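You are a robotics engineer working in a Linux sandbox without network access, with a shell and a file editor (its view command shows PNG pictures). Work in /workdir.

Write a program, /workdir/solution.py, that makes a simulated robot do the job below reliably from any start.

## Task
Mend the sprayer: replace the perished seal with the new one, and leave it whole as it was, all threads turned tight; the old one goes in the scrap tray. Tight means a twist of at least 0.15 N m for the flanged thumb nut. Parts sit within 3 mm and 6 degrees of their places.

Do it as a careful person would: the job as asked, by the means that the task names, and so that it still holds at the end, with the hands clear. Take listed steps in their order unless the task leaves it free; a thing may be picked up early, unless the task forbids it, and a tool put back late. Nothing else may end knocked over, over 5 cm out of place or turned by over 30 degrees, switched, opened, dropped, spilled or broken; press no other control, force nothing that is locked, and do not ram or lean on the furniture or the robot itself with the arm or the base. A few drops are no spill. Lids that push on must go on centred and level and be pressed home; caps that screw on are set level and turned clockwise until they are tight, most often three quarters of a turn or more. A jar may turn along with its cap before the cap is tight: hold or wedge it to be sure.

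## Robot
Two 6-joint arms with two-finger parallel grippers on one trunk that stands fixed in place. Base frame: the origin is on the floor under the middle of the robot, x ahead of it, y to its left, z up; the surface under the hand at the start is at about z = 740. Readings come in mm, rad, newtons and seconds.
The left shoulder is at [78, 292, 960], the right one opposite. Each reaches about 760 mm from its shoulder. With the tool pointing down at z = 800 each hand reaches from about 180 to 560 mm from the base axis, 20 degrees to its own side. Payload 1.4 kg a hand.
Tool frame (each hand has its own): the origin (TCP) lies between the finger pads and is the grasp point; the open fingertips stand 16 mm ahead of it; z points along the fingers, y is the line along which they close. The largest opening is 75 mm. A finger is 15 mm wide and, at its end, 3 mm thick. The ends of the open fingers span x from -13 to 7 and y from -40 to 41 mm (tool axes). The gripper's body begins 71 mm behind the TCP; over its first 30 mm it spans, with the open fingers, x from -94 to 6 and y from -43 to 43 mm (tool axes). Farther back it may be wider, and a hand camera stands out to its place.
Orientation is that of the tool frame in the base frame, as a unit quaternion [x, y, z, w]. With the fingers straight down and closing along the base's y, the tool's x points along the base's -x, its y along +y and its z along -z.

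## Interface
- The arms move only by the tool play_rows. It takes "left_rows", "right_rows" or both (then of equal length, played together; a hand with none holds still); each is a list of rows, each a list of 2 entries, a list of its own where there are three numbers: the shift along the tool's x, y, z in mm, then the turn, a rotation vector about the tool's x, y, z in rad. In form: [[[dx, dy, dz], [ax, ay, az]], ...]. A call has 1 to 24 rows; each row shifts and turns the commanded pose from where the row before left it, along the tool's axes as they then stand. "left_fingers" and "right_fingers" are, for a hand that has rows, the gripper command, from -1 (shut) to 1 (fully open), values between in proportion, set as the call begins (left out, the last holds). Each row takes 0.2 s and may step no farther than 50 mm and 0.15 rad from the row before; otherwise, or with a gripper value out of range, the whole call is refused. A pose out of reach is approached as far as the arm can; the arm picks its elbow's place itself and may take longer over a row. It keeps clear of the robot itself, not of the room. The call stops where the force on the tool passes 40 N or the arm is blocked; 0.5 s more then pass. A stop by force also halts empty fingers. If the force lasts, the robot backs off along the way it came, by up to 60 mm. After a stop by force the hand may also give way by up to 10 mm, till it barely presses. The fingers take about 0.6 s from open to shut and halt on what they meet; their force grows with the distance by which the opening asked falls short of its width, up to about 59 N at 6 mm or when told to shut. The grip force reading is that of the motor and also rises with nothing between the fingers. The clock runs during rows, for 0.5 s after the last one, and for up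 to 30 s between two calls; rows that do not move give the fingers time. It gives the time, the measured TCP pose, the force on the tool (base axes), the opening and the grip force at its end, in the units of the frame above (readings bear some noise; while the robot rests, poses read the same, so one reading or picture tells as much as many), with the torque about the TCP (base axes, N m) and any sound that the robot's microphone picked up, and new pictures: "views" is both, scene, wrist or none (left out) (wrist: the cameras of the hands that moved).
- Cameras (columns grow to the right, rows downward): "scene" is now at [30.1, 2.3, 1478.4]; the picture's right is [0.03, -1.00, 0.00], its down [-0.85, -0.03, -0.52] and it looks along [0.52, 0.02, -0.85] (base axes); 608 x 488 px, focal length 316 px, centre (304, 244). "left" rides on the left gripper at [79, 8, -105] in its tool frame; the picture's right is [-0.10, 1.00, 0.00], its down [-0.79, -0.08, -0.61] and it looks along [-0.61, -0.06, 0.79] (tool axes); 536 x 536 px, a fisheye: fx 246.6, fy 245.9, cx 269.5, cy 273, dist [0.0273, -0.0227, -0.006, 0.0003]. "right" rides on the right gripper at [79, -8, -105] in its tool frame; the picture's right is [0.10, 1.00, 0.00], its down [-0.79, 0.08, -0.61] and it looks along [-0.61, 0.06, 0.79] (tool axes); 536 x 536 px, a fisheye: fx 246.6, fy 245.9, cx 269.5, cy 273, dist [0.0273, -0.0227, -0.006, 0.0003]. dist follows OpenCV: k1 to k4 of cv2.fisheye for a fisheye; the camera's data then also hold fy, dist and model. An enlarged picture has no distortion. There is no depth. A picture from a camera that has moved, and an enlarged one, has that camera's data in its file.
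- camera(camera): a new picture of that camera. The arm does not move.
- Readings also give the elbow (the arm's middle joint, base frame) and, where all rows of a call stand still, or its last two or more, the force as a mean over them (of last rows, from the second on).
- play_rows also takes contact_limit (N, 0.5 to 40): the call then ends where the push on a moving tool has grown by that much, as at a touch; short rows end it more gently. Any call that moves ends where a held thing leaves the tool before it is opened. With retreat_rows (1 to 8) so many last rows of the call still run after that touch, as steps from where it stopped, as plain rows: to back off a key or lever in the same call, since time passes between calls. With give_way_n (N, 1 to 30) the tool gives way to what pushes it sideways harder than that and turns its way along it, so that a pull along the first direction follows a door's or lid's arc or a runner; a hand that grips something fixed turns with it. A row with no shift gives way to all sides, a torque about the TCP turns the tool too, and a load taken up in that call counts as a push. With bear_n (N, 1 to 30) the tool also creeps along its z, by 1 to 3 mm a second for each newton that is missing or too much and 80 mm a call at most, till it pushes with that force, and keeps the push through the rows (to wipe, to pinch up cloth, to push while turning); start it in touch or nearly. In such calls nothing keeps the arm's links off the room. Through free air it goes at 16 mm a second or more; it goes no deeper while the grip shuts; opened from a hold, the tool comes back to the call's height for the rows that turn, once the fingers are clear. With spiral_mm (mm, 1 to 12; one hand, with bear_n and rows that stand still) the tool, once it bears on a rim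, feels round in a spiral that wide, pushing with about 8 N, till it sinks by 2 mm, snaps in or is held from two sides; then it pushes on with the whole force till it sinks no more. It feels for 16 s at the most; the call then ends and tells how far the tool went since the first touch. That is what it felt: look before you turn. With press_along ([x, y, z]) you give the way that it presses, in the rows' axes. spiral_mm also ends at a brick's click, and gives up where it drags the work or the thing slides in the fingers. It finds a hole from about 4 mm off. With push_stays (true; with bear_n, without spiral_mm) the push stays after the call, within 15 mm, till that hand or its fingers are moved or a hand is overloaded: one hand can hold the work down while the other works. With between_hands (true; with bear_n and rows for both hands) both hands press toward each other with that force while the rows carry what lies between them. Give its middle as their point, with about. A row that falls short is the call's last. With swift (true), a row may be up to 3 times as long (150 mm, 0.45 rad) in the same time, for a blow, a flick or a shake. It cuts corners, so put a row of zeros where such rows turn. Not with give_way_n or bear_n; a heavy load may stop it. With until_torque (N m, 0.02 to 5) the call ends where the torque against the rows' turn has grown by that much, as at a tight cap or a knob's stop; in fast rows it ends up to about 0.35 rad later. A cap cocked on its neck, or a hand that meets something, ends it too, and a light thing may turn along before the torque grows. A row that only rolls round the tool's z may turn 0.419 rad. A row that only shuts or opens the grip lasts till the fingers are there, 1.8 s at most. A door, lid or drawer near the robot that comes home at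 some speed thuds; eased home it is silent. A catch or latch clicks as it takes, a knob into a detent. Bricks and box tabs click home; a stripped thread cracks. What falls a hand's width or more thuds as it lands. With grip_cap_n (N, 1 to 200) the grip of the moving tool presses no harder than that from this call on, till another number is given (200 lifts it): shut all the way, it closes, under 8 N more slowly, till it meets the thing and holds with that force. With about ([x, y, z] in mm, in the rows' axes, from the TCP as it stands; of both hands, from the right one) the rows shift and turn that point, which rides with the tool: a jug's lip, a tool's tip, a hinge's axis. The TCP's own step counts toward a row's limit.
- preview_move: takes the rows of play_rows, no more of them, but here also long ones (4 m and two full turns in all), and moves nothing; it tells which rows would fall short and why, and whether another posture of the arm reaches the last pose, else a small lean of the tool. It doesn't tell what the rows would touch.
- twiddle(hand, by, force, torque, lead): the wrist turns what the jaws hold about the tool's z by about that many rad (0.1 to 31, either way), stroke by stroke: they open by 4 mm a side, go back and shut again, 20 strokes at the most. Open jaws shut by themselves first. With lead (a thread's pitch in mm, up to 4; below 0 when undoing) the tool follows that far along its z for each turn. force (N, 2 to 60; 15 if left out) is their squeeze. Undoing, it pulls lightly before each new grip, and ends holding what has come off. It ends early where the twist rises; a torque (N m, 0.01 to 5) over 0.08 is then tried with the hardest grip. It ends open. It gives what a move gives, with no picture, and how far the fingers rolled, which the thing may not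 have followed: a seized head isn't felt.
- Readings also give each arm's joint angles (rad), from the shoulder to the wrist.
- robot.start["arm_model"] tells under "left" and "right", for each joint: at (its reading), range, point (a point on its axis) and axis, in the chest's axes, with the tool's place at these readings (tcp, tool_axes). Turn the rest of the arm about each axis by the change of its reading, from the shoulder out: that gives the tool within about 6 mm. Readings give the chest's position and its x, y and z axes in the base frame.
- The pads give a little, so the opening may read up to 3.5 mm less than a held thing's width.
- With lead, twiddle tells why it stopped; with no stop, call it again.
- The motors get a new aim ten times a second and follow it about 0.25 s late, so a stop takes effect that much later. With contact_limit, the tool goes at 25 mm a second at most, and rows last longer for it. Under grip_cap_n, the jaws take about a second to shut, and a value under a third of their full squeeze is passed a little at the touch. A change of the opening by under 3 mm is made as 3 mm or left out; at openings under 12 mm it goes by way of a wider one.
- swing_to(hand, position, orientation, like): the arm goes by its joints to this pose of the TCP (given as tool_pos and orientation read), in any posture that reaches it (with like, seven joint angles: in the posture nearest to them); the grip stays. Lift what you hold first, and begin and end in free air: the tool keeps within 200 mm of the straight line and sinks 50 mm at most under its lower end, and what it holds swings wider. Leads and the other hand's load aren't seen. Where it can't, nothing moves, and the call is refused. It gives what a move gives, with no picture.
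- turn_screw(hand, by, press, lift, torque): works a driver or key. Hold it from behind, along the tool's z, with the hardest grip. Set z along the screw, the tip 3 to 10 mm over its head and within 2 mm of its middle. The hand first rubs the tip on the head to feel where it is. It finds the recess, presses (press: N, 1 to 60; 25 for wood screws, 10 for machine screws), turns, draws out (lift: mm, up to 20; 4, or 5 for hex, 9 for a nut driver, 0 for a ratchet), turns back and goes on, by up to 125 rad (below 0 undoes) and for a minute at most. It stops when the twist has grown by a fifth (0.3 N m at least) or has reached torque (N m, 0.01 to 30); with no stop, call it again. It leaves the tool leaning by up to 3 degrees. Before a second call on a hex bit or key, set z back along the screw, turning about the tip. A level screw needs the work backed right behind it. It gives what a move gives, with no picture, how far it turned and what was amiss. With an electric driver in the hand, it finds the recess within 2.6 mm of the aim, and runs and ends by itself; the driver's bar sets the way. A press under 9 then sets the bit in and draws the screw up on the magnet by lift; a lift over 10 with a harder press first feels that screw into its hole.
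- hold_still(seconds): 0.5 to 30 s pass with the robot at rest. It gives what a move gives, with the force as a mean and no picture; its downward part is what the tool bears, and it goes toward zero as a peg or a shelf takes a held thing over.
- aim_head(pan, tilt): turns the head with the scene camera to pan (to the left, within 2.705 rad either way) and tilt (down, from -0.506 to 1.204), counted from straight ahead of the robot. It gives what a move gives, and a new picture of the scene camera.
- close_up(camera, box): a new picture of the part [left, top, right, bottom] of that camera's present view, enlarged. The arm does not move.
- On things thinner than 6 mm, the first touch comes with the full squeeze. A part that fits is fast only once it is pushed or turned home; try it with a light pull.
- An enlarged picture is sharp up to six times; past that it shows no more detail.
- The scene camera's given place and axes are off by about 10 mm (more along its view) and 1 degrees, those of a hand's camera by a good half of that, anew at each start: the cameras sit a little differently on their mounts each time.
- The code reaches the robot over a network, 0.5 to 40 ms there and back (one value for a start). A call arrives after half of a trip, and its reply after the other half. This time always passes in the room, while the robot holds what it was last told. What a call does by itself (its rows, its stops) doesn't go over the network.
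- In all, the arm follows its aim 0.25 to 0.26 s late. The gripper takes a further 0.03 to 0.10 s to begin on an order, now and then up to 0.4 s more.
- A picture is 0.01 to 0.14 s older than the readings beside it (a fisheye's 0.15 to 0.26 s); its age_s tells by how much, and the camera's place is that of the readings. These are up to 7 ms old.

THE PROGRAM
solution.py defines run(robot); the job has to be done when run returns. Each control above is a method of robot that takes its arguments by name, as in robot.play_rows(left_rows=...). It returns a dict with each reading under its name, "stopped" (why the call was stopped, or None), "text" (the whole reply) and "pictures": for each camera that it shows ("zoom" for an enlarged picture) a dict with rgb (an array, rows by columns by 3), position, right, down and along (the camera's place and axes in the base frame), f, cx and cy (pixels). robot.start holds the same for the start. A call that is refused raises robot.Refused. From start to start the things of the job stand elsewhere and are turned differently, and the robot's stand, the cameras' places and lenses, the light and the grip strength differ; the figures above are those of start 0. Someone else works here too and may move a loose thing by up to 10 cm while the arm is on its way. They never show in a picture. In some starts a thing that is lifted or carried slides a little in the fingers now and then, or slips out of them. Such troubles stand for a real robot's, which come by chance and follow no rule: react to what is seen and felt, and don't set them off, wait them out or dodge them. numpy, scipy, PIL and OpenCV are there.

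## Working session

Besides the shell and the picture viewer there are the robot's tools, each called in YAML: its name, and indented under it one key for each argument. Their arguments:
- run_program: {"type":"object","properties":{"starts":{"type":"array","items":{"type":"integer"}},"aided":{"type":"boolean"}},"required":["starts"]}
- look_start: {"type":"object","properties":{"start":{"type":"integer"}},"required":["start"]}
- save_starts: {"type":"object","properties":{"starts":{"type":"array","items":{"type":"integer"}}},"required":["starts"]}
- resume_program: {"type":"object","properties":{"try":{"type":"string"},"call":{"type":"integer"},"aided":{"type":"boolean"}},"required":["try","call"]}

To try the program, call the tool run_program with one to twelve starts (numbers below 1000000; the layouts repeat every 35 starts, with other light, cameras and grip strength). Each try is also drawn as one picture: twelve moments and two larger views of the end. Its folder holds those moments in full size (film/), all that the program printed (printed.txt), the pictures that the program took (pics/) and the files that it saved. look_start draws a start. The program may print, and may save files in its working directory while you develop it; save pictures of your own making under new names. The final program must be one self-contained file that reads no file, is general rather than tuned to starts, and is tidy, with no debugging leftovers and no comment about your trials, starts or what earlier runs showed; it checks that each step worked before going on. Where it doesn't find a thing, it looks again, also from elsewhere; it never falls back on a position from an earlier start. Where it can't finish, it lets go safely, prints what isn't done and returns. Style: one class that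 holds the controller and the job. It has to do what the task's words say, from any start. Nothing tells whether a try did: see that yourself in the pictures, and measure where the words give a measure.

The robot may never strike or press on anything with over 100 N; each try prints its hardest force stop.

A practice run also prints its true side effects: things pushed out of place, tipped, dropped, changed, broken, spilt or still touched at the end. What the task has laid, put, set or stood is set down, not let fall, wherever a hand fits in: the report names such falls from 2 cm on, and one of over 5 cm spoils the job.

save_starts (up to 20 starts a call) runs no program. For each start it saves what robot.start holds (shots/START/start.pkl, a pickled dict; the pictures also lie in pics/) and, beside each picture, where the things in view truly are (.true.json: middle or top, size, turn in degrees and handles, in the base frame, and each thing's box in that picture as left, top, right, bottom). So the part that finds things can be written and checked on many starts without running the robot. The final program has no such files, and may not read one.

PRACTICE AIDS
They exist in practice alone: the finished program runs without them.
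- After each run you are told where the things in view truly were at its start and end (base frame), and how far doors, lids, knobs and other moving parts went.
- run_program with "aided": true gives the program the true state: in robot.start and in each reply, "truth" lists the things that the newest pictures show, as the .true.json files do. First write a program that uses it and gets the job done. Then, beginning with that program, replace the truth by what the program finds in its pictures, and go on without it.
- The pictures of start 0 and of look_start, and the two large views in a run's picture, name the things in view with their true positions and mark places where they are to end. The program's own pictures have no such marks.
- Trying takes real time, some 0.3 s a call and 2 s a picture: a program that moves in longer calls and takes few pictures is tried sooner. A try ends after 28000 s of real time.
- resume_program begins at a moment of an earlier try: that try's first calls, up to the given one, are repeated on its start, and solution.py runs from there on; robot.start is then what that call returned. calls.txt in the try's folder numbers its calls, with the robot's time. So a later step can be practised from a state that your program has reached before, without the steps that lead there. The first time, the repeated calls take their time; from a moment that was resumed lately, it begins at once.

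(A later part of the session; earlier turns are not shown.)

```bash
cd /workdir && sed -n 308,358p src/b_core.py; cat src/c_1find.py src/c_2hand.py
```

```text
        box = [int(v) for v in (*(middle - half), *(middle + half))]
        picture = self.call("close_up", camera=camera, box=box)["pictures"]["zoom"]
        return self.view(picture, camera if camera in HANDS else None)

    @staticmethod
    def project(view, points):
        local = (points - view["eye"]) @ view["pose"][:3, :3]
        if view["dist"] is None:
            return view["centre"] + view["f"] * local[..., :2] / np.maximum(local[..., 2:], 1e-3)
        radius = np.maximum(np.linalg.norm(local[..., :2], axis=-1, keepdims=True), 1e-9)
        angle = np.arctan2(radius, local[..., 2:])
        bent = angle * np.polyval([*view["dist"][::-1], 1], angle * angle)
        return view["centre"] + view["f"] * local[..., :2] * bent / radius

    @staticmethod
    def at_height(view, point, z):
        """Where the line of sight through a point has the height z."""
        sight = point - view["eye"]
        return view["eye"] + sight * (z - view["eye"][2]) / sight[2]

    @staticmethod
    def sample(image, pixels):
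        """The image's values at pixel positions (rows by columns by 2)."""
        pixels = (pixels - 0.5).astype(np.float32)
        return cv2.remap(image, pixels[..., 0], pixels[..., 1], cv2.INTER_LINEAR, borderMode=cv2.BORDER_REPLICATE)

    @staticmethod
    def shows(view, pixels):
        inside = ((pixels > 4) & (pixels < np.array(view["image"].shape[1::-1]) - 4)).all(-1)
        if view["dist"] is not None:
            inside &= np.linalg.norm(pixels - view["centre"], axis=-1) < 255
        return inside

    # ------------------------------------------------------------------ fitting shapes to edges

    def edge_offsets(self, view, pixels, normals, reach):
        """How far along each normal the best edge lies, in pixels, and how strong it is."""
        steps = np.arange(-reach - 1.5, reach + 1.6, 0.5)
        values = self.sample(view["image"], pixels[:, None] + steps[:, None] * normals[:, None])
        light = (values[:, 2:] + values[:, :-2]).mean(-1) / 2
        slope = np.sqrt(((values[:, 2:] - values[:, :-2]) ** 2).mean(-1) * 140 / (light + 20))
        before, middle, after, steps = slope[:, :-2], slope[:, 1:-1], slope[:, 2:], steps[2:-2]
        merit = middle * (middle >= before) * (middle > after) * np.exp(-0.5 * (steps / (0.8 * reach)) ** 2)
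        best = np.arange(len(pixels)), merit.argmax(1)
        bend = np.minimum(before[best] - 2 * middle[best] + after[best], -1e-6)
        found = merit[best] > 0
        return found * (steps[best[1]] + 0.25 * (before[best] - after[best]) / bend), found * middle[best]

    def match(self, view, shape, pose, reach):
        """Pair the shape's visible edge points with the picture's edges within reach mm."""
        points, tangents = shape(self.apply(self.inverse(pose), view["eye"]))

    # ------------------------------------------------------------------ finding loose things

    def observe(self, hand, at, radius=48):
        whole = self.look(hand)
        return [whole, self.zoom(hand, whole, np.asarray(at, float), radius)]

    def tint(self, view, points):
        """The colour along each row of points, whatever its brightness."""
        colour = np.log(self.sample(view["image"], self.project(view, points)) + 6)
        return np.median(colour[..., [0, 2]] - colour[..., [1]], axis=1)

    def off_tint(self, view, name, places, turn=np.eye(3)):
        """How far the colour at each place is from a part's own; 1 is the most that light explains."""
        part = self.parts[name]
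        patch = self.circle(*part["patch"])[0][::5] @ turn.T
        tolerance = 0.24 + 0.3 * np.linalg.norm(part["tint"])
        return np.linalg.norm(self.tint(view, places[:, None] + patch) - part["tint"], axis=1) / tolerance

    def fit_part(self, view, name, guesses, doubt, span=0.04, blocked=(), squash=1.0):
        """Fit a part near one of the guesses; gives its pose, or None if it is not there."""
        shape, middle = self.part_shape(name, blocked, squash), self.parts[name]["height"] / 2 * UP
        sight = self.unit(self.apply(guesses[0], middle) - view["eye"])
        guesses = [self.nudged(guess, sight * depth) for guess in guesses for depth in (-5, 0, 5)]
        pose, share = max((self.fit([view], shape, guess, (2, 1.5, 1, 0.7, 0.5), middle, doubt)
                           for guess in self.sweep(view, shape, guesses, middle, span, 0.005)),
                          key=lambda fit: fit[1])
        off_tint = self.off_tint(view, name, pose[None, :3, 3], pose[:3, :3] * (1, squash, 1))[0]
        return pose if share > 0.6 and off_tint < 1 else None

    def either_way_up(self, name, find):
        """The pose that find gives for a part taken as upright, or else as upside down, which it then counts as."""
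        for part in filter(None, (PARTS[name], UPTURNED.get(name))):
            self.parts[name] = part
            pose = find()
            if pose is not None:
                return pose
        self.parts[name] = PARTS[name]
        return None

    def fit_lying(self, view, name, at):
        """Fit a part that lies near a point, flat or else leaning on something; gives its pose, or None."""
        flat = [self.pose(at=at), self.pose(at=at + 10 * UP)]
        leaning = [self.pose(0.28 * way, at + 5 * UP) for way in self.circle(1, 0)[0][::2]]
        for guesses, tilt in ((flat, 0.03), (leaning, 0.15)):
            pose = self.either_way_up(
                name, lambda: self.fit_part(view, name, guesses, (30, 30, 10, tilt, tilt, 0.01), 0.1))
            if pose is not None:
                return pose
        return None

    @staticmethod
    def on_plate(at):
        return bool((np.abs(at[:2]) < PLATE).all())

    def tinted_places(self, view, name, centre, span, wrong):
        """The places within span of a point that have a thing's colour, but for those known to be wrong."""
        grid = np.arange(-span, span + 1, 3.0)
        places = centre + np.stack([*np.meshgrid(grid, grid), np.zeros((len(grid),) * 2)], -1).reshape(-1, 3)
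        keep = self.shows(view, self.project(view, places)) & (self.off_tint(view, name, places) < 1)
        keep &= ~self.hidden(places + 5 * UP, view["eye"], [(-1, 26, 0, 110)])
        taken = [(pose[:3, 3], 28) for other, pose in self.lying.items() if other not in (name, "tray")]
        for at, radius in taken + [(at, 15) for at in wrong]:
            keep &= np.linalg.norm(places[:, :2] - at[:2], axis=1) > radius
        return places[keep]

    def spot_tray(self, view, centre, span):
        """The tray's pose from its red outline, which is its rim on the far sides and its foot on the near ones."""
        part, eye = PARTS["tray"], view["eye"]
        grid = np.arange(-span - 100, span + 101, 2.0)
        image, shown = self.top_view(view, centre[0] + grid, centre[1] + grid, part["height"])
        red = shown & (image[..., 0] + 6 > 2 * (image[..., 1:].max(-1) + 6))
        red = cv2.morphologyEx(red.astype(np.uint8), cv2.MORPH_OPEN, np.ones((3, 3)))
        for outline in cv2.findContours(red, cv2.RETR_EXTERNAL, cv2.CHAIN_APPROX_SIMPLE)[0]:
            points = centre[:2] + grid[outline[:, 0, ::-1]] - eye[:2]
            yaw = np.radians(cv2.minAreaRect(points.astype(np.float32))[2])
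            axes = self.pose(yaw * UP)[:2, :2]
            sides = np.array([(points @ axes).max(0), (-points @ axes).max(0)]) + 1
            sides[sides < 0] *= eye[2] / (eye[2] - part["height"])
            if np.abs(sides.sum(0) - 2 * part["radius"]).max() < 12 and cv2.contourArea(outline) > 2500:
                return self.pose(yaw * UP, np.r_[eye[:2] + axes @ (sides[0] - sides[1]) / 2, 0])
        return None

    def spot(self, view, name, centre, span, wrong=()):
        """The pose of a thing that lies within span of a point, roughly, or None."""
        if name == "tray":
            return self.spot_tray(view, centre, span)
        return self.either_way_up(name, lambda: self.spot_part(view, name, centre, span, wrong))

    def spot_part(self, view, name, centre, span, wrong):
        shape, places = self.part_shape(name), self.tinted_places(view, name, centre, span, wrong)
        if not len(places):
            return None
        field = self.edge_field(view, max(1.0, 1.8 * view["f"][0] / np.linalg.norm(centre - view["eye"])))
        points, tangents = (column[::1 + len(column) // 120] for column in shape(view["eye"] - np.median(places, 0)))
        merit, fits = self.agreement(view, field, places[:, None] + points, tangents), []
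        middle, doubt = self.parts[name]["height"] / 2 * UP, (30, 30, 10, 0.15, 0.15, 0.2)
        for _ in range(3):
            best = places[merit.argmax()]
            pose, share = self.fit([view], shape, self.pose(at=best), (5, 4, 4, 3, 3, 2, 2, 1.5, 1), middle, doubt)
            z = 14 if self.on_plate(best) else 4
            if share > 0.62 and abs(pose[2, 3] - z) < 10 + 0.06 * view["eye"][2]:
                fits.append((share, self.at_height(view, pose[:3, 3], z)))
            merit[np.linalg.norm(places - best, axis=1) < 12] = -1
        fits.sort(key=lambda fit: -fit[0])
        return next((self.pose(at=at) for _, at in fits if self.off_tint(view, name, at[None])[0] < 1), None)

    def search(self, name, near, wrong=()):
        """Look for a thing all over the bench: with the head's camera, then with those of the hands."""
        nearest = 70 - self.ahead(self.hand, np.zeros(3))
        tiles = [np.array([max(x, nearest), y, 4.0]) for x in (-260, -100, 60) for y in range(-400, 401, 160)]
        tiles.sort(key=lambda tile: np.linalg.norm(tile - near))
        self.use(None)
        whole = self.look("scene")
        for tile in tiles:
            if len(self.tinted_places(whole, name, tile, 90, wrong)):
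                view = self.zoom("scene", whole, tile, 100 + self.parts[name]["radius"])
                pose = self.spot(view, name, tile, 90, wrong)
                if pose is not None:
                    return pose
        for tile in tiles:
            for hand in sorted(HANDS, key=lambda hand: hand != self.hand):
                above = self.lookout(hand, self.stance((min(tile[0], 0), tile[1], 190), self.heading(hand, tile), 0.1))
                if self.reaches(hand, above):
                    self.use(hand)
                    self.travel(hand, above)
                    pose = self.spot(self.look(hand), name, tile, 110, wrong)
                    if pose is not None:
                        return pose
                    break
        raise Unfinished(f"the {name} was not found")

    def bare_places(self, view):
        """Places on the table or the spares board round which the view shows nothing lying."""
        x, y = np.arange(-230, 130, 2.5), np.arange(-330, 420, 2.5)
        image, shown = self.top_view(view, x, y, 3)
        grid = np.stack([*np.meshgrid(x, y, indexing="ij"), np.zeros(shown.shape)], -1)
        colour = cv2.GaussianBlur(np.log(image + 10), (0, 0), 0.8)
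        rough = np.hypot(*np.gradient(colour, axis=(0, 1))).max(-1) > 0.035
        places = []
        for z, tint in BARE_TINTS.items():
            bare = shown & ~rough & (np.linalg.norm(colour[..., [0, 2]] - colour[..., [1]] - tint, axis=-1) < 0.3)
            if z == 0:
                regions = cv2.connectedComponents(bare.astype(np.uint8), connectivity=4)[1]
                bare = np.isin(regions, regions[bare & (np.abs(grid[..., :2]) < np.add(PLATE, 30)).all(-1)])
            room = 2.5 * cv2.distanceTransform(np.pad(bare, 1).astype(np.uint8), cv2.DIST_L2, 5)[1:-1, 1:-1]
            places += list(grid[::4, ::4][room[::4, ::4] > 38] + z * UP)
        return places

    # ------------------------------------------------------------------ keeping clear

    def obstacles(self):
        """What stands on the bench: pose, half sizes of a rectangle, a radius round it, and the top."""
        things = {"valve": (np.eye(4), (0, 0), 30, STEM_TOP + 12 * ("nut" in self.stack)),
                  "plate": (np.eye(4), PLATE, 0, 16),
                  "handle": (self.pose(at=(0, -55, 0)), (10, 60), 15, 58)}
        for name, pose in self.lying.items():
            part, half = self.parts[name], 50 if name == "tray" else 0
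            things[name] = pose, (half, half), part["radius"] - half, pose[2, 3] + part["height"]
        return things

    def clearance(self, points, but=()):
        """How near the points come to anything on the bench but the things named."""
        least = np.inf
        for name, (pose, half, radius, top) in self.obstacles().items():
            if name not in but:
                local = self.apply(self.inverse(pose), points)[:, :2]
                beside = np.linalg.norm(np.maximum(np.abs(local) - half, 0), axis=1) - radius
                least = min(least, np.maximum(beside, points[:, 2] - top).min())
        return least

    def hull(self, hand, opening):
        """Points round the hand, its camera and what it holds, in the tool's frame."""
        shares = np.mgrid[0:1:5j, 0:1:3j, 0:1:2j].reshape(3, -1).T
        boxes = self.hand_boxes(opening) + [((0, -25, -150), (100, 25, -88))]
        points = [low + shares * np.subtract(high, low) for low, high in boxes]
        if self.held[hand]:
            name, pose = self.held[hand]
            points.append(self.apply(pose, self.circle(self.parts[name]["radius"], 0)[0][::4]))
        return np.vstack(points)

    def raised(self, hand, pose, height):
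        """The pose raised to a height, leaning as much more as the arm needs to reach it."""
        pose, heading = self.nudged(pose, max(0, height - pose[2, 3]) * UP), self.heading(hand, pose[:3, 3])
        axis = np.array([np.sin(heading), -np.cos(heading), 0])
        leaning = (self.nudged(pose, turn=lean * axis) for lean in np.arange(0, 0.6, 0.06))
        return next((other for other in leaning if self.reaches(hand, other)), pose)

    def travel(self, hand, goal):
        """Go to a pose by way of the lowest height at which the hand clears everything."""
        hull = self.hull(hand, self.now[hand + "_grip_width"])
        for _ in range(3):
            start, ends = self.tool(hand), []
            if np.linalg.norm(self.gap(goal, start) * (1, 1, 0, 100, 100, 100)) > 10:
                for height in range(65, 220, 15):
                    ends = [self.raised(hand, pose, height) for pose in (start, goal)]
                    path = self.line_of_poses(hand, *ends, 25)
                    if (all(self.clearance(self.apply(pose, hull)) > 14 for pose in path)
                            and self.clear_of_body(hand, *ends)):
                        break
            if self.move(hand, *ends, goal):
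                return
            self.move(hand, self.nudged(self.tool(hand), 25 * UP), speed=15)
        raise Unfinished(f"the {hand} hand's way is blocked")

    def lookout(self, hand, pose):
        """The pose, moved ahead and up as far as the camera needs to see past the robot's platform."""
        short = max(0, -self.ahead(hand, self.apply(pose, CAMERA)))
        return self.nudged(pose, short * (self.room[:3, 0] + UP))

    def park(self, hand):
        """Take a hand out of the way, to its own side and high above the table."""
        goal = self.base[hand] @ self.stance((280, SIDE[hand] * 410, TABLE_Z + 260), 0, 0)
        if self.tool(hand)[2, 2] > -0.5:
            self.bend(hand, goal)
        self.travel(hand, goal)

    def use(self, hand):
        """Give the bench to one hand, or to none."""
        if self.active not in (None, hand):
            self.park(self.active)
        self.active = hand
        if hand and not self.sightings[hand]:
            self.calibrate(hand)

    def pinch(self, at, heading, lean):
        """The tool pose whose fingers stand round an upright axis, with their lowest corners at a point."""
        tool = self.stance((0, 0, 0), heading, lean)
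        corner = 3.2 * np.cos(lean) + max(3.6 * np.sin(lean), -5.5 * np.sin(lean))
        return self.nudged(tool, at + corner * UP - self.apply(tool, PINCH))

    def holding(self, hand, at, heading):
        """The tool pose that keeps the held part level, with its foot at a point."""
        pose, tool = self.held[hand][1], self.stance((0, 0, 0), heading, 0)
        axis = (tool @ pose)[:3, 2]
        tool = self.nudged(tool, turn=self.unit(np.cross(axis, UP)) * np.arccos(min(1.0, axis[2])))
        return self.nudged(tool, at - (tool @ pose)[:3, 3])

    def held_at(self, hand):
        """Where the foot of the held part is."""
        return (self.tool(hand) @ self.held[hand][1])[:3, 3]

    def best_heading(self, hand, at, pose_at, name, least=-np.inf, but=()):
        """The heading in reach at which the hand has the most room round a part, or None."""
        opening = self.parts[name]["grip"][1] + 17
        own, hull, options = self.heading(hand, at), self.hull(hand, opening), []
        for turn in np.arange(-1.5, 1.6, 0.15):
            tool = pose_at(own + turn)
            room = self.clearance(self.apply(tool, hull), (name, *but))
            if room > least and abs(own + turn) < 2.2:
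                options.append((min(room, 16) - 2 * abs(turn), own + turn, tool))
        forward, wider = self.room[:3, 0], max(0, opening - self.now[hand + "_grip_width"]) / 2
        for _, heading, tool in sorted(options, key=lambda option: -option[0]):
            spare = 10 + wider * abs(tool[:3, 1] @ forward)
            poses = self.nudged(tool, 70 * UP), self.nudged(tool, -spare * forward - 8 * UP)
            aloft = (self.raised(hand, pose, 170) for pose in (self.tool(hand), tool))
            if all(self.reaches(hand, pose) for pose in poses) and self.clear_of_body(hand, *aloft, *poses):
                return heading
        return None

    def in_range(self, hand, at, lean):
        """Whether a hand that faces a place comes down to it with this lean."""
        return self.reaches(hand, self.pinch(at + 70 * UP, self.heading(hand, at), lean))

    def grip_heading(self, hand, name, at, lean, least=-np.inf):
        """The best heading to grip a part that lies at a place, with at least this much room, or None."""
        tips, under = at + self.parts[name]["grip"][0] * UP, ["plate"] * self.on_plate(at)
        return self.best_heading(hand, at, lambda heading: self.pinch(tips, heading, lean), name, least, under)

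    # ------------------------------------------------------------------ the grip

    def grip(self, hand, name, hard=False):
        """Shut the fingers on a part; tells whether the opening then is the part's width."""
        _, width, force = self.parts[name]["grip"]
        return self.parts[name]["least"] < self.fingers(hand, 0, HARD_GRIP if hard else force) < width + 1.5

    def release(self, hand, name):
        """Open the fingers wide enough for a part, and wider than whatever they are shut on."""
        self.held[hand] = None
        opening, width = self.parts[name]["grip"][1] + 17, self.now[hand + "_grip_width"]
        if self.now[hand + "_grasp_force"] > 5:
            opening = max(opening, width + 8)
        if abs(width - opening) > 3:
            self.fingers(hand, opening)

    def sight_held(self, hand, views):
        """See how the held part sits in the fingers; tells whether it is seen there."""
        name, in_hand = self.held[hand]
        tool, width = self.tool(hand), self.parts[name]["grip"][1]
        squash = min(1.0, (self.now[hand + "_grip_width"] + 0.8) / width) if self.parts[name].get("soft") else 1.0
        level = tool @ self.pose((0, np.arctan2(in_hand[0, 2], in_hand[2, 2]), 0), in_hand[:3, 3])
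        guesses = [self.nudged(level, turn=tool[:3, 1] * tilt, about=self.apply(tool, PINCH))
                   for tilt in (0, -0.2, 0.2)]
        pose = self.fit_part(views[1], name, guesses, (10, 10, 10, 0.1, 0.1, 0.01), 0.06, squash=squash)
        if pose is None or np.linalg.norm(pose[:3, 3] - level[:3, 3]) > 10:
            return False
        self.held[hand] = name, self.inverse(tool) @ pose
        for view in views:
            view["solids"].append((self.inverse(view["pose"]) @ pose, [
                (-1, outer + 1, bottom - 1, top + 1) for _, outer, bottom, top in self.parts[name]["tubes"]], ()))
        return True

    def lower(self, hand, goal, beyond=9):
        """Let the tool down toward a pose until it is borne, and ease off; gives its height over the pose."""
        height = aim = self.tool(hand)[2, 3] - goal[2, 3]
        while aim > -beyond and height - aim < (3 if height < 3 else 6):
            aim -= np.clip(aim - 1, 3, 9)
            self.move(hand, self.nudged(goal, aim * UP), speed=8, free=False)
            height = self.tool(hand)[2, 3] - goal[2, 3]
        self.move(hand, self.nudged(goal, (height + 1) * UP), speed=8, free=False)
        return height
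```

```bash
cd /workdir && sed -n 1,330p src/c_3steps.py
```

```text
    # ------------------------------------------------------------------ getting ready

    def stroke_ends(self, hand, lean):
        """The headings between which a hand can turn about the stem, or None if it cannot work there."""
        own = self.heading(hand, (0, 0, 0))
        if not all(self.reaches(hand, self.pinch(z * UP, own, lean)) for z in (75, 190)):
            return None
        ends = [own, own]
        for end, step in enumerate((-0.1, 0.1)):
            while (abs(ends[end] - own) < 1.55 and abs(ends[end]) < 2.1
                   and self.reaches(hand, self.pinch(165 * UP, ends[end] + step, lean))):
                ends[end] += step
        return tuple(ends)

    def best_hand(self, target=None):
        """The hand and lean for the stem, with the ends of its stroke: long strokes, little lean, a target in range."""
        def merit(option):
            hand, lean, (low, high) = option
            return (high - low - 3 * lean + 0.7 * (hand == "left") + 0.3 * (hand == self.active)
                    + 9 * (target is not None and self.in_range(hand, target, lean - 0.04)))

        options = [(hand, lean, self.stroke_ends(hand, lean)) for hand in HANDS for lean in (0.18, 0.27, 0.36, 0.45)]
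        options = [option for option in options if option[2]]
        if not options:
            raise Unfinished("the sprayer is out of reach")
        return max(options, key=merit)

    def choose_hand(self, target=None):
        """Give the work on the stem to the best hand; its reach is known well only once it is calibrated."""
        self.hand, self.lean, self.stroke = self.best_hand(target)
        calibrated = bool(self.sightings[self.hand])
        self.use(self.hand)
        self.facing = self.heading(self.hand, (0, 0, 0))
        if not calibrated:
            self.choose_hand(target)

    def calibrate(self, hand):
        """Learn where a hand's camera and its tool truly are, from its fingertips and from the stand."""
        own, mounted = self.heading(hand, (0, 0, 0)), False
        self.fingers(hand, 75)
        for back, z, turn, lean in ((110, 240, 0, 0.1), (60, 225, 0, 0.3), (30, 200, 0.5, 0.35), (30, 200, -0.5, 0.35),
                                    (150, 215, 0.3, 0.3), (150, 215, -0.3, 0.3)):
            if len(self.sightings[hand]) == 3:
                break
            poses = (self.stance((-far * np.cos(own), -far * np.sin(own), z), own + turn, lean)
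                     for far in range(back, 400, 30))
            self.travel(hand, next(pose for pose in poses if self.reaches(hand, pose)))
            mounted = mounted or self.find_fingers(hand)
            if mounted:
                self.sight_stand(hand, self.observe(hand, 120 * UP))
        if not self.sightings[hand]:
            raise Unfinished(f"the {hand} hand's camera could not be calibrated")

    def prepare(self):
        """Find the stand, the new seal, the tray and a place that both hands reach."""
        for hand in HANDS:
            self.park(hand)
        for pan, tilt in ((0, 0.9), (0.3, 1.0), (-0.3, 1.0), (None, None)):
            if self.find_stand():
                break
            if pan is None:
                raise Unfinished("the sprayer was not found")
            self.call("aim_head", pan=pan, tilt=tilt)
        for name in ("new seal", "tray"):
            self.lying[name] = self.search(name, np.zeros(3))
        main, lean, _ = self.best_hand()
        leans = {hand: lean if hand == main else 0.25 for hand in HANDS}
        self.handover = next((at for at in self.free_places(self.look("scene"), "new seal")
                              if all(self.in_range(hand, at, lean - 0.08) for hand, lean in leans.items())
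                              and all(self.grip_heading(hand, "new seal", at, lean, 12) is not None
                                      for hand, lean in leans.items())), None)

    # ------------------------------------------------------------------ lying parts

    def approach(self, hand, name, lean, room):
        """Hover over a lying part and see exactly where it is; gives the pose that grips it, if in reach."""
        wrong = []
        for _ in range(8):
            part, at = self.parts[name], self.lying[name][:3, 3]
            heading = self.grip_heading(hand, name, at, lean, room)
            if heading is None:
                return None
            self.use(hand)
            self.release(hand, name)
            self.travel(hand, self.lookout(hand, self.pinch(at + (part["height"] + 24) * UP, heading, lean)))
            views = self.observe(hand, at + part["height"] / 2 * UP, 52)
            pose = self.fit_lying(views[1], name, at)
            if pose is None:
                wrong.append(at)
                pose = self.spot(views[0], name, at, 140, wrong)
            elif np.linalg.norm(pose[:3, 3] - at) < 16 and self.parts[name] is part:
                self.lying[name] = pose
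                return self.pinch(self.apply(pose, part["grip"][0] * UP), heading, lean)
            self.lying[name] = self.search(name, at, wrong) if pose is None else pose
        raise Unfinished(f"the {name} was not found")

    def take_lying(self, hand, name, lean, room):
        """Pick a part up from where it lies; tells whether the hand reaches it with this much room."""
        for _ in range(4):
            tool = self.approach(hand, name, lean, room)
            if tool is None:
                return False
            self.settle(hand, self.nudged(tool, (self.parts[name]["height"] + 2) * UP), 1.5, tries=2)
            if self.settle(hand, tool, 1.0, speed=10, tries=4) and self.grip(hand, name):
                self.held[hand] = name, self.inverse(self.tool(hand)) @ self.lying[name]
                lifted = self.nudged(tool, 22 * UP)
                self.move(hand, lifted, self.lookout(hand, lifted), speed=12)
                if self.sight_held(hand, self.observe(hand, self.held_at(hand))):
                    del self.lying[name]
                    return True
                self.move(hand, lifted, self.nudged(tool, 2 * UP), speed=12)
            self.release(hand, name)
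            self.move(hand, self.nudged(tool, 30 * UP), speed=15)
        raise Unfinished(f"the {name} could not be picked up")

    def set_down(self, hand, at, heading):
        """Stand the held part at a place and let go; tells whether the place bore it at the right height."""
        name, goal = self.held[hand][0], self.holding(hand, at, heading)
        goal = self.nudged(goal, max(0, at[2] - self.apply(goal, FINGERTIP)[2]) * UP)
        self.travel(hand, self.nudged(goal, 18 * UP))
        borne = -11 < self.lower(hand, goal, 15) < 13
        if borne:
            self.lying[name] = self.pose(at=np.r_[self.held_at(hand)[:2], at[2]])
            self.release(hand, name)
        self.move(hand, self.nudged(goal, 32 * UP), speed=15)
        return borne

    def free_places(self, view, name, handing_over=False):
        """Places with room for a part, the handiest first; one is kept free for handing parts over."""
        def cost(at):
            apart = np.inf if self.handover is None else np.linalg.norm(at - self.handover)
            if handing_over and apart < np.inf:
                return apart
            cramped = max(0, 140 - self.ahead(self.hand, at)) + max(0, at[0] - 20)
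            return np.linalg.norm(at) + 4 * cramped + 300 * (apart < 75)

        places = [at for at in self.bare_places(view) if self.clearance(at[None]) > self.parts[name]["radius"] + 14]
        places = sorted((at for at in places if name != "nut" or at[2] == 0), key=cost)
        while places:
            at = places[0]
            places = [other for other in places if np.linalg.norm(other - at) > 18]
            yield at

    def lay_down(self, hand, taker, lean):
        """Lay the held part on a bare place from which a hand can take it again with this lean."""
        name = self.held[hand][0]
        for camera in (hand, "scene", hand):
            if camera == "scene":
                self.park(hand)
            for at in self.free_places(self.look(camera), name, taker != hand):
                if not self.in_range(taker, at, lean):
                    continue
                heading = self.best_heading(hand, at, lambda h: self.holding(hand, at, h), name, 9)
                if heading is None or self.grip_heading(taker, name, at, lean, 9) is None:
                    continue
                if self.set_down(hand, at, heading):
                    return self.check_lying(hand, name)
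        raise Unfinished(f"there is no room to lay the {name} down")

    def check_lying(self, hand, name):
        """See that a part lies where the hand has just left it, or else find it."""
        at = self.lying[name][:3, 3]
        views = self.observe(hand, at + self.parts[name]["height"] / 2 * UP)
        pose = self.fit_lying(views[1], name, at)
        if pose is None:
            self.locate(hand, name, at)
        else:
            self.lying[name] = pose

    def locate(self, hand, name, at):
        """Find a part that has gone astray from a point: on the stem, close by or anywhere."""
        self.lying.pop(name, None)
        self.parts[name] = PARTS[name]
        if np.linalg.norm(at[:2]) > 45 or self.sight_on_stem(name) is None:
            near = np.array([at[0], at[1], 4.0])
            pose = self.spot(self.look(self.active), name, near, 140)
            self.lying[name] = self.search(name, near) if pose is None else pose

    def meeting(self, giver):
        """The pose in which a hand holds a part out for the other, high between the arms, with its free end first."""
        turn = Rotation.from_euler("ZXZ", SIDE[giver] * np.array([-0.15, np.pi / 2, np.pi / 2])).as_matrix()
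        return self.room @ self.pose(turn, (300, 0, TABLE_Z + 370))

    def take_offered(self, hand, name, pose):
        """Grip a part that the other hand holds out at about this pose; tells whether that worked."""
        self.release(hand, name)
        self.bend(hand, pose @ self.pinch(65 * UP, 0, 0))
        for height in (44, 30, self.parts[name]["grip"][0]):
            view = self.observe(hand, self.apply(pose, 10 * UP), 58)[1]
            pose = self.fit_part(view, name, [pose], (30, 30, 30, 0.1, 0.1, 0.1), 0.13)
            if pose is None or not self.settle(hand, pose @ self.pinch(height * UP, 0, 0), 1.0, speed=10):
                return False
        if self.grip(hand, name):
            self.held[hand] = name, self.inverse(self.tool(hand)) @ pose
        else:
            self.release(hand, name)
        return bool(self.held[hand])

    def turn_over(self, giver):
        """Pass an upturned part to the other hand, which takes it by its head."""
        (name, in_hand), taker = self.held[giver], HANDS[giver == "left"]
        self.use(taker)
        self.use(giver)
        upturned, pose = self.parts[name], self.meeting(giver)
        flip = self.pose((np.pi, 0, 0), upturned["height"] * UP)
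        self.bend(giver, pose @ self.pose(-SIDE[giver] * np.pi / 2 * UP) @ flip @ self.inverse(in_hand))
        self.parts[name] = PARTS[name]
        if self.take_offered(taker, name, pose):
            self.release(giver, name)
            self.active = taker
        else:
            self.parts[name] = upturned
        idle = giver if self.active == taker else taker
        self.move(idle, self.tool(idle) @ self.pose(at=-50 * UP), speed=12)
        self.park(idle)
        self.park(self.active)

    def fetch(self, name, hand, lean):
        """Get a lying part into a hand; one that lies out of reach, askew or upside down is first laid down anew."""
        ways = [(hand, lean)] + [(helper, slant) for slant in (0.3, 0.0, 0.55, -0.2) for helper in HANDS]
        for _ in range(4):
            way = next((way for room in (-1, -8, -20) for way in ways
                        if self.take_lying(way[0], name, way[1], room)), None)
            if way is None:
                break
            if self.parts[name] is not PARTS[name] and way[1] >= 0:
                self.turn_over(self.active)
            elif way == ways[0] and (self.tool(hand) @ self.held[hand][1])[2, 2] > np.cos(0.16):
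                return
            self.lay_down(self.active, hand, lean)
        raise Unfinished(f"the {name} lies out of reach")

    def tray_heading(self, hand, pose_at):
        at = self.apply(self.lying["tray"], 4 * UP)
        return self.best_heading(hand, at, lambda heading: pose_at(at, heading), "old seal", but=["tray"])

    def scrap(self):
        """Lay the old seal in the tray, with a hand that reaches there."""
        for _ in range(8):
            hand, at = self.active, self.lying["tray"][:3, 3]
            holds = hand and self.held[hand]
            heading = self.tray_heading(hand, lambda at, h: self.holding(hand, at, h)) if holds else None
            if heading is None:
                ways = ((helper, lean) for lean in (0.25, 0.1, 0.5) for helper in HANDS[::-1]
                        if self.tray_heading(helper, lambda at, h: self.pinch(at, h, lean)) is not None)
                helper, lean = next(ways, (None, None))
                if helper is None:
                    break
                if holds:
                    self.lay_down(hand, helper, lean)
                self.fetch("old seal", helper, lean)
                continue
            self.travel(hand, self.holding(hand, at + 60 * UP, heading))
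            tray = self.spot(self.look(hand), "tray", at, 120)
            self.lying["tray"] = self.search("tray", at) if tray is None else tray
            self.use(hand)
            if tray is not None and np.linalg.norm(tray[:2, 3] - at[:2]) < 20:
                if self.set_down(hand, np.r_[tray[:2, 3], 4], heading):
                    self.check_lying(hand, "old seal")
                    return
        raise Unfinished("the tray could not be reached")

    def scrapped(self):
        if "old seal" not in self.lying:
            return False
        return np.abs(self.apply(self.inverse(self.lying["tray"]), self.lying["old seal"][:3, 3])[:2]).max() < 45

    # ------------------------------------------------------------------ parts on the stem

    def over_stem(self, z, heading=None):
        return self.pinch(z * UP, self.facing if heading is None else heading, self.lean)

    def sight_on_stem(self, name):
        """Look at the stem; gives the pose of a part that is on it and notes it in the stack, or None."""
        hand, part = self.hand, self.parts[name]
        self.use(hand)
        self.release(hand, name)
        self.travel(hand, self.over_stem(part["seat"] + part["height"] + (10 if name == "nut" else 22)))
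        views, stem = self.observe(hand, (part["seat"] + 12) * UP, 50), [(-1, 4.8, 0, STEM_TOP - part["seat"])]
        guesses = [self.pose(at=z * UP) for z in (part["seat"], part["seat"] + 7)]
        if name == "ring":
            stem.append((-1, 20, 0, 10))
            aside = self.circle(1, 0)[0][::2]
            guesses += [self.pose(0.25 * np.cross(UP, way), 5 * way + (part["seat"] + 5) * UP) for way in aside]
        pose = self.fit_part(views[1], name, guesses, (10, 10, 10, 0.1, 0.1, 0.01), 0.06, stem)
        seen = None if pose is None else self.inverse(views[1]["pose"]) @ pose
        self.stack = [other for other in self.stack if other != name] + [name] * (pose is not None)
        self.sight_stand(hand, views)
        return None if pose is None else views[1]["pose"] @ seen

    def take_off(self, name):
        """Lift the topmost part off the stem.

        The ring collapses as it leaves the stem and then sinks in the grip, so it is taken deep and lifted briskly.
        """
        hand, part, sinks = self.hand, self.parts[name], 8 * (name == "ring")
        height, width, _ = part["grip"]
        for _ in range(4):
            pose = self.sight_on_stem(name)
            if pose is None:
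                return self.locate(hand, name, np.zeros(3))
            if name == "nut":
                return self.unscrew(pose[2, 3])
            tool = self.over_stem(part["seat"] - 10 if sinks else pose[2, 3] + height)
            self.settle(hand, self.over_stem(pose[2, 3] + part["height"] + 4), 1.5, tries=2)
            if not (self.settle(hand, tool, 0.8, speed=10, tries=5) and self.grip(hand, name)):
                height += 1.5 * np.sign(self.now[hand + "_grip_width"] - width)
            elif self.lift_off(name, pose[2, 3] - sinks, 25 if sinks else 10):
                return
        raise Unfinished(f"the {name} could not be lifted off")

    def lift_off(self, name, z, speed):
        """Draw the gripped part, whose foot is at height z, up; tells whether it has come clear of the stem."""
        hand, tool = self.hand, self.tool(self.hand)
        self.held[hand] = name, self.inverse(tool) @ self.pose(at=z * UP)
        self.stack.remove(name)
        self.move(hand, self.nudged(tool, (STEM_TOP + 16 - z) * UP), speed=speed, free=False)
        self.sight_held(hand, self.observe(hand, self.held_at(hand)))
        if self.held_at(hand)[2] > STEM_TOP + 3:
            return True
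        self.lower(hand, self.holding(hand, z * UP, self.bearing(hand, tool)), 0)
        self.stack.append(name)
        self.held[hand] = None
        return False

    def align(self):
        """See the held part and the stem in one picture; tells whether both were seen."""
        views = self.observe(self.hand, (STEM_TOP - 4) * UP, 58)
        return self.sight_held(self.hand, views) and self.sight_stand(self.hand, views)
```

```bash
cd /workdir && sed -n 330,520p src/c_3steps.py; cat src/z_run.py src/dev.py e15.py; cat t44.py t45.py off.py
```

```text
        return self.sight_held(self.hand, views) and self.sight_stand(self.hand, views)

    def thread_on(self):
        """Bring the held part over the stem and feel it in; tells whether it has entered."""
        hand, name = self.hand, self.held[self.hand][0]
        mouth = (PARTS["face"]["seat"] + PARTS["face"]["height"] if name == "ring" else STEM_TOP) * UP
        self.travel(hand, self.holding(hand, (STEM_TOP + 22) * UP, self.facing))
        self.align()
        for attempt, (radius, angle) in enumerate([(0, 0), (0, 0)] + [(2.2, k * 2.4) for k in range(7)]):
            at = mouth + radius * np.array([np.cos(self.facing + angle), np.sin(self.facing + angle), 0])
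            self.settle(hand, self.holding(hand, at + 5 * UP, self.facing), 1.0, 10, 4)
            if attempt % 3 != 2 and not self.align() and attempt < 2:
                continue
            self.settle(hand, self.holding(hand, at + 3 * UP, self.facing), 0.5, 8)
            self.move(hand, self.holding(hand, at - 7 * UP, self.facing), speed=3, free=False)
            if self.held_at(hand)[2] < mouth[2] - 4.5:
                return True
        self.move(hand, self.holding(hand, (STEM_TOP + 22) * UP, self.facing), speed=10)
        return False

    def put_on(self, name):
        """Put the held part on the stem and let it down to its seat."""
        hand = self.hand
        if not self.thread_on():
            self.lay_down(hand, hand, self.lean)
            return
        z = THREAD_TOP if name == "nut" else self.parts[name]["seat"]
        self.lower(hand, self.holding(hand, z * UP, self.facing))
        self.stack.append(name)
        self.held[hand] = None

    def seated(self, name):
        """Look whether a part sits in its place on the stem."""
        pose = self.sight_on_stem(name)
        return (pose is not None and np.abs(pose[:3, 3] - self.parts[name]["seat"] * UP).max() < 2.5
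                and pose[2, 2] > np.cos(0.07))

    # ------------------------------------------------------------------ the nut

    def swing(self, z, heading, rise=0.0, rate=0.14, free=True, **options):
        """Turn the hand about the stem to a heading, with the fingertips at height z."""
        start = self.bearing(self.hand, self.tool(self.hand))
        shares = np.linspace(0, 1, int(abs(heading - start) / rate) + 3)[1:]
        path = [self.over_stem(z + share * rise, start + share * (heading - start)) for share in shares]
        return self.follow(self.hand, path, free, **options)

    def grip_nut(self, z, heading, hard=False):
        """Take a new hold of the nut, whose foot is at height z."""
        hand, z = self.hand, z + PARTS["nut"]["grip"][0]
        for _ in range(3):
            self.release(hand, "nut")
            self.swing(z, heading)
            self.settle(hand, self.over_stem(z, heading), 1.2, tries=3)
            if self.grip(hand, "nut", hard):
                return
            z += 3
        raise Unfinished("the nut could not be gripped")

    def comes_away(self):
        """Pull lightly at the gripped nut; tells whether it follows."""
        tool = self.tool(self.hand)
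        self.move(self.hand, self.nudged(tool, 8 * UP), speed=5, free=False)
        if self.tool(self.hand)[2, 3] - tool[2, 3] > 4:
            return True
        self.move(self.hand, tool, speed=5, free=False)
        return False

    def unscrew(self, z):
        """Turn the nut, whose foot is at height z, off its thread, stroke by stroke, and lift it off."""
        hand, (low, high) = self.hand, self.stroke
        for heading in (high, low):
            self.swing(154, heading)
            self.sight_stand(hand, self.observe(hand, 125 * UP))
        self.move(hand, self.over_stem(z + 7, low), speed=10)
        rise = PITCH * (high - low) / (2 * np.pi)
        for stroke in range(int(14 * PITCH / rise)):
            self.grip_nut(z, low, hard=stroke == 0)
            loose = {"until_torque": TIGHT} if z > PARTS["nut"]["seat"] + 3 else {}
            spun = self.swing(z + 7, high, rise, free=False, **loose)
            z = min(z + rise, THREAD_TOP)
            if (z > THREAD_TOP - 1.2 or not spun) and self.comes_away() and self.lift_off("nut", z + 6, 10):
                self.swing(STEM_TOP + 23, self.facing)
                return
        raise Unfinished("the nut does not come off")

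    def twist(self):
        """The torque against a clockwise turn of the working hand."""
        return self.now[self.hand + "_ft_torque"][2]

    def tighten(self, z, friction):
        """Turn the gripped nut on in small steps; tells whether it bears the full twist."""
        start, twists = self.bearing(self.hand, self.tool(self.hand)), [0.0]
        for turn in np.arange(0.07, 0.95, 0.07):
            self.follow(self.hand, [self.over_stem(z + 7, start - turn)] * 2, free=False)
            twists.append(self.twist() - friction)
            if np.mean(twists[-2:]) > TIGHT:
                return True
        return False

    def screw_on(self):
        """Turn the gripped nut down its thread, stroke by stroke; tells whether it got tight."""
        (low, high), z, seat, idle = self.stroke, THREAD_TOP, PARTS["nut"]["seat"], [0.0]
        fall = PITCH * (high - low) / (2 * np.pi)
        for _ in range(int(12 * PITCH / fall)):
            spun = self.swing(z + 5, low, -fall, free=False, until_torque=TIGHT)
            if spun:
                z = max(z - fall, seat - 1.5)
                idle.append(self.twist())
            down = not spun or z < seat - 1
            self.grip_nut(max(z, seat), high, hard=down)
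            if down and self.tighten(max(z, seat), max(0, np.median(idle))):
                return True
        return False

    # ------------------------------------------------------------------ the job

    def remove(self, name):
        """Get the topmost part off the sprayer and laid down; tells whether it then lies where it should."""
        if name in self.stack:
            self.choose_hand(self.lying["tray"][:3, 3] if name == "old seal" else None)
            self.take_off(name)
        if name == "old seal" and name not in self.stack and not self.scrapped():
            self.scrap()
        elif self.held[self.hand]:
            self.lay_down(self.hand, self.hand, self.lean)
        return self.scrapped() if name == "old seal" else name in self.lying

    def mount_part(self, name):
        """Get a part onto the sprayer; tells whether it then sits in its place."""
        if name in self.stack:
            self.take_off(name)
        elif name in self.lying:
            self.choose_hand(self.lying[name][:3, 3])
            self.fetch(name, self.hand, self.lean)
        if not self.held[self.hand]:
            return False
        self.put_on(name)
        return name in self.stack and (name != "nut" or self.screw_on()) and self.seated(name)

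    def persist(self, step, name):
        """Repeat a step until it has worked, finding the part again whenever it slips from the fingers."""
        setbacks = 0
        for _ in range(7):
            try:
                if step(name):
                    return
            except Dropped:
                hand = self.active
                at = self.held_at(hand)
                self.release(hand, name)
                if self.tool(hand)[2, 3] < 170:
                    self.travel(hand, self.raised(hand, self.tool(hand), 170))
                self.locate(hand, name, at)
            except Unfinished:
                setbacks += 1
                if setbacks == 3:
                    raise
        raise Unfinished(f"the {name} could not be brought to its place")

    def let_go(self):
        """Lay down what the hands hold and take them clear, as far as that can be done."""
        for hand in sorted(HANDS, key=lambda hand: hand != self.active):
            with suppress(Unfinished, Dropped, self.robot.Refused):
                if self.held[hand]:
                    self.lay_down(hand, hand, self.lean)
            self.held[hand] = None
            with suppress(Unfinished, self.robot.Refused):
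                self.fingers(hand, 75)
                self.park(hand)

    def mend(self):
        """Do the whole job, or let go and tell what is left of it."""
        steps = [(self.remove, name, f"take the {name} off") for name in self.stack[::-1]]
        steps += [(self.mount_part, name, f"fit the {name}") for name in ("new seal", *ABOVE_SEAL)]
        try:
            self.prepare()
            while steps:
                self.persist(*steps[0][:2])
                del steps[0]
            self.use(None)
            print("The sprayer is mended and the old seal lies in the scrap tray.")
        except (Unfinished, self.robot.Refused) as trouble:
            print(f"Stopped: {trouble}. Not done: {', '.join(step[2] for step in steps) or 'clear the hands'}.")
            self.let_go()


def run(robot):
    SprayerJob(robot).mend()

import pickle, time, sys, traceback, os
np.set_printoptions(precision=2, suppress=True, linewidth=200)
LOG = open('dbg.txt', 'w') if __name__ != 'offline' else sys.stdout
def P(*a): print(*a, file=LOG, flush=True)
class Dev(SprayerJob):
    n = 0
    def call(self, name, **kw):
        r = super().call(name, **kw); self.n += 1
        if r.get('stopped'): P('  STOPPED', self.n, name, r['stopped'])
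        if 'out of reach' in r['text'] and name != 'preview_move': P('  SHORT', self.n, [l for l in r['text'].split('\n') if 'out of reach' in l])
        extra = [l for l in r['text'].split('\n') if 'sound' in l or 'microphone' in l or 'heard' in l]
        if extra: P('  SOUND', self.n, extra)
        if r.get('truth'): self.truth = {t['name']: t for t in r['truth'] if 'centre' in t} | {k: v for k, v in getattr(self, 'truth', {}).items() if k not in [t['name'] for t in r['truth']]}
        return r
    def st(self, h, tag=''):
        T = self.tool(h)
        P(f'[{self.n} t{self.now["time_s"]}]', tag, h[0], T[:3, 3], 'lag', np.round((self.aim[h] - self.joints(h)) * 1e3), 'F', self.now[h + '_force'], 'T', self.now[h + '_ft_torque'], 'w', self.now[h + '_grip_width'], self.now[h + '_grasp_force'])
    def keep(self, tag, **kw):
        def slim(v):
            if isinstance(v, dict) and 'image' in v: return {k: (x.astype(np.float16) if k == 'image' else x) for k, x in v.items() if not callable(x)}
            if isinstance(v, list): return [slim(x) for x in v]
            return v
        os.makedirs('k', exist_ok=True)
        pickle.dump({k: slim(v) for k, v in kw.items()} | dict(stack=list(self.stack), tag=tag), open(f'k/{self.n:04d}_{tag}.pkl', 'wb'))
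    def state(self, fn='state.pkl'):
        pickle.dump({k: v for k, v in self.__dict__.items() if k not in ('robot', 'now')}, open(fn, 'wb')); P('state', fn, 'at call', self.n)
    def load(self, fn):
        self.__dict__.update(pickle.load(open(fn, 'rb')))
        old = getattr(self, 'parts', PARTS)
        self.parts = {n: UPTURNED[n] if n in UPTURNED and old[n]['grip'][1] == UPTURNED[n]['grip'][1] else PARTS[n] for n in PARTS}
def resume(robot, fn):
    j = Dev.__new__(Dev); j.load(fn); j.robot = robot; j.now = robot.start; return j
NM={'nut':'flanged thumb nut','ring':'bumper ring','face':'spray face','strainer':'gauze strainer','old seal':'perished seal','new seal':'new seal','tray':'scrap tray'}
def _tr(self,name):
    T=getattr(self,'truth',{})
    if NM[name] not in T or 'spray valve stand' not in T: return ''
    t=T[NM[name]]; s=T['spray valve stand']['centre']
    return f"true {[t['centre'][0]-s[0],t['centre'][1]-s[1]-21,t['centre'][2]-740-PARTS[name]['height']/2]} tilt {t['tilt']} yaw {t['yaw']}"
Dev.tr=_tr
def _observe(self,hand,at,radius=48):
    vs=SprayerJob.observe(self,hand,at,radius)
    self.keep('obs',views=vs,tool=self.tool(hand),truth=dict(getattr(self,'truth',{})),held=self.held[hand],hand=hand,lying=dict(self.lying)); return vs
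Dev.observe=_observe
def _fit(self,*a,**k):
    r=SprayerJob.fit(self,*a,**k); self.shares=getattr(self,'shares',[])[-30:]+[r[1]]; return r
Dev.fit=_fit
def _fp(self,view,name,guesses,*a,**k):
    self.shares=[0]; T=SprayerJob.fit_part(self,view,name,guesses,*a,**k)
    P(f'   [{self.n}] fit',name+('' if self.parts[name] is PARTS[name] else ' UP'),'q%.2f'%max(self.shares),None if T is None else (T[:3,3],np.degrees(T[:2,2])),'guess',guesses[0][:3,3],self.tr(name)); return T
Dev.fit_part=_fp
def _ss(self,hand,views):
    self.shares=[0]; a=self.tool(hand); ok=SprayerJob.sight_stand(self,hand,views)
    P(f'   [{self.n}] stand',hand[0],ok,'n%d'%(len(self.shares)-1),'q%.2f'%max(self.shares),self.gap(self.tool(hand),a)*[1,1,1,57,57,57],'trim',self.trim[hand][:3,3]); return ok
Dev.sight_stand=_ss
def _fg(self,hand,opening,force=None):
    w=SprayerJob.fingers(self,hand,opening,force)
    if force or 50<opening<57: self.st(hand,f'fingers {opening} {force}')
    return w
Dev.fingers=_fg

def _wrap(nm, show=True, save=False):
    f=getattr(SprayerJob,nm)
    def g(self,*a,**k):
        brief=[x if isinstance(x,str) else np.round(x,2).tolist() if isinstance(x,float) or (isinstance(x,np.ndarray) and x.ndim==1) else '.' for x in a]
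        if save: self.state(f'st{self.n:04d}_{nm}.pkl')
        t=time.process_time(); n=self.n; r=f(self,*a,**k)
        rr=np.round(r[:3,3],1).tolist() if isinstance(r,np.ndarray) and r.ndim==2 else round(float(r),1) if isinstance(r,float) else r
        P(f'[{n}-{self.n} t{self.now["time_s"]}] {nm}',*brief,'->',rr)
        return r
    setattr(Dev,nm,g)
for _nm in ('search','spot','lower','set_down','thread_on','seated','comes_away','take_lying','sight_on_stem','find_stand','find_fingers','calibrate','lift_off','take_offered','bend'):
    _wrap(_nm)
for _nm in ('remove','mount_part','scrap','screw_on','turn_over'): _wrap(_nm,save=True)
for _nm in ('locate','fetch','put_on','tighten','prepare','let_go'): _wrap(_nm)
_wrap('unscrew',save=True)
def _ch(self,target=None):
    SprayerJob.choose_hand(self,target); P('choose',self.hand,self.lean,np.round(self.stroke,2),round(self.facing,2),'stem',self.inverse(self.room)[:3,3])
Dev.choose_hand=_ch
def _tw(self):
    t=SprayerJob.twist(self); P('     twist',t,'at %.2f'%self.bearing(self.hand,self.tool(self.hand)),'w',self.now[self.hand+'_grip_width']); return t
Dev.twist=_tw
def _lg(self):
    P(traceback.format_exc()); SprayerJob.let_go(self)
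Dev.let_go=_lg
def _loc(self,hand,name,at):
    self.st(hand,'LOCATE '+name); self.look('scene'); P('   ',self.tr(name)); SprayerJob.locate(self,hand,name,at); P('   located',name in self.stack,self.lying.get(name,np.eye(4))[:3,3],self.tr(name))
Dev.locate=_loc
def _sw(self,z,heading,rise=0.,rate=.14,free=True,**o):
    r=SprayerJob.swing(self,z,heading,rise,rate,free,**o)
    if not free: self.st(self.hand,f'swing z{z:.1f} to {heading:.2f} at {self.bearing(self.hand,self.tool(self.hand)):.2f} {r}')
    return r
Dev.swing=_sw
def run(robot):
    j=Dev(robot); P('wall',time.strftime('%X'))
    try:
        j.mend()
    except Exception:
        P(traceback.format_exc()); print('EXC',traceback.format_exc()[-300:])
    j.state(); P('wall',time.strftime('%X'),'cpu',time.process_time())
import re,glob,numpy as np
np.set_printoptions(precision=2,suppress=True,linewidth=200)
num=lambda s:[float(x) for x in re.findall(r'-?\d+\.?\d*',s)]
R={}
for d in sorted(glob.glob('runs/02[57]_*')+glob.glob('runs/034_*')):
    L=open(d+'/dbg.txt',errors='ignore').read().split('\n'); fac=0; cur=[]
    for i,l in enumerate(L):
        if l.startswith('choose'): fac=float(re.search(r'\] (-?[\d.]+) stem',l)[1]); lean=l.split()[2]; cur=[]
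        m=re.match(r'\s+\[(\d+)\] fit ([a-z ]+) q[\d.]+ \(array\((.*?)\), array\((.*?)\)\).*true \[(.*?)\]',l)
        if m and f'[{m[1]}] stand' in L[i+1] and 'True' in L[i+1]:
            p=np.array(num(m[3]))+num(L[i+1].split('[')[2])[:3]; t=np.array(num(m[5]))
            if p[2]>(126 if m[2]=='ring' else 140) and np.abs(p-t).max()<6:
                c,s=np.cos(fac),np.sin(fac); Q=np.array([[c,s,0],[-s,c,0],[0,0,1]]); cur.append((m[2],Q@(p-t),Q@t))
        m=re.match(r'\[(\d+)-(\d+) .*thread_on -> (.)',l)
        if m and cur:
            e=np.mean([c[1] for c in cur],0); R.setdefault(cur[-1][0],[]).append(np.r_[int(m[2])-int(m[1]),e])
            if cur[-1][0]=='nut' or int(m[2])-int(m[1])>35: print(d[5:],cur[-1][0],int(m[2])-int(m[1]),m[3],'lean',lean,'err',e)
for k,v in R.items(): v=np.array(v); print(k,len(v),v.mean(0),v.std(0))
from off import *
j=job(); ims=[]
for f in ['runs/027_start39/k/0480_obs.pkl','runs/027_start75/k/0449_obs.pkl']:
    d=kept(f); vs=d['views']; v=vs[1]; j.stack=d['stack']; name,ih=d['held']; sh=j.part_shape(name)
    T=j.fit_part(v,name,[d['tool']@ih],(10,10,10,.1,.1,.01),.06)
    im=draw(j,v,[(sh,T)],2,.5)
    for w in vs: w['solids'].append((j.inverse(w['pose'])@T,[(-1,o+1,b-1,t+1) for _,o,b,t in PARTS[name]['tubes']],()))
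    S,s=j.fit_stand(vs); print((j.inverse(S)@T)[:3,3],s,{k:t['centre'] for k,t in d['truth'].items() if k in NM.values()})
    im2=draw(j,v,[(j.stand_shape,S)],2,.6); base=draw(j,v,[],2); m=(im2!=base).any(-1); im[m]=im2[m]
    ims.append(im[100:1000,150:950])
Image.fromarray(np.hstack(ims)).save('/tmp/a.png')
import glob,pickle,json,numpy as np,cv2,sys
from PIL import Image
src=''.join(open('/workdir/'+f).read() for f in ['src/a_head.py','src/a_parts.py','src/b_core.py']+sorted(glob.glob('src/c_*.py',root_dir='/workdir'))+['src/dev.py'])
_n=__name__; __name__='offline'; exec(compile(src,'sol','exec')); __name__=_n
from vis import tile
class Fake:
    def __init__(s,n): s.start=pickle.load(open(f'/workdir/shots/{n}/start.pkl','rb'))
def job(n=0): return SprayerJob(Fake(n))
def kept(fn):
    d=pickle.load(open(fn,'rb'))
    for k,v in d.items():
        for x in (v if isinstance(v,list) else [v]):
            if isinstance(x,dict) and 'image' in x: x['image']=x['image'].astype(np.float32); x.setdefault('solids',[])
    return d
def draw(j,v,items,k=1,reach=0.8,crop=None):
    im=cv2.resize(np.clip(v['image'],0,255).astype(np.uint8),None,fx=k,fy=k,interpolation=cv2.INTER_CUBIC)
    for shape,pose in items:
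        m=j.match(v,shape,pose,reach)
        if m is None: continue
        for uv,o,tr,sp in zip(j.project(v,m[0]),m[2],m[3],m[4]):
            cv2.circle(im,(int(uv[0]*k),int(uv[1]*k)),1,(0,255,0) if abs(o)<2*sp and tr>.2 else (255,0,255),-1)
    return im if crop is None else im[crop[1]*k:crop[3]*k,crop[0]*k:crop[2]*k]
```

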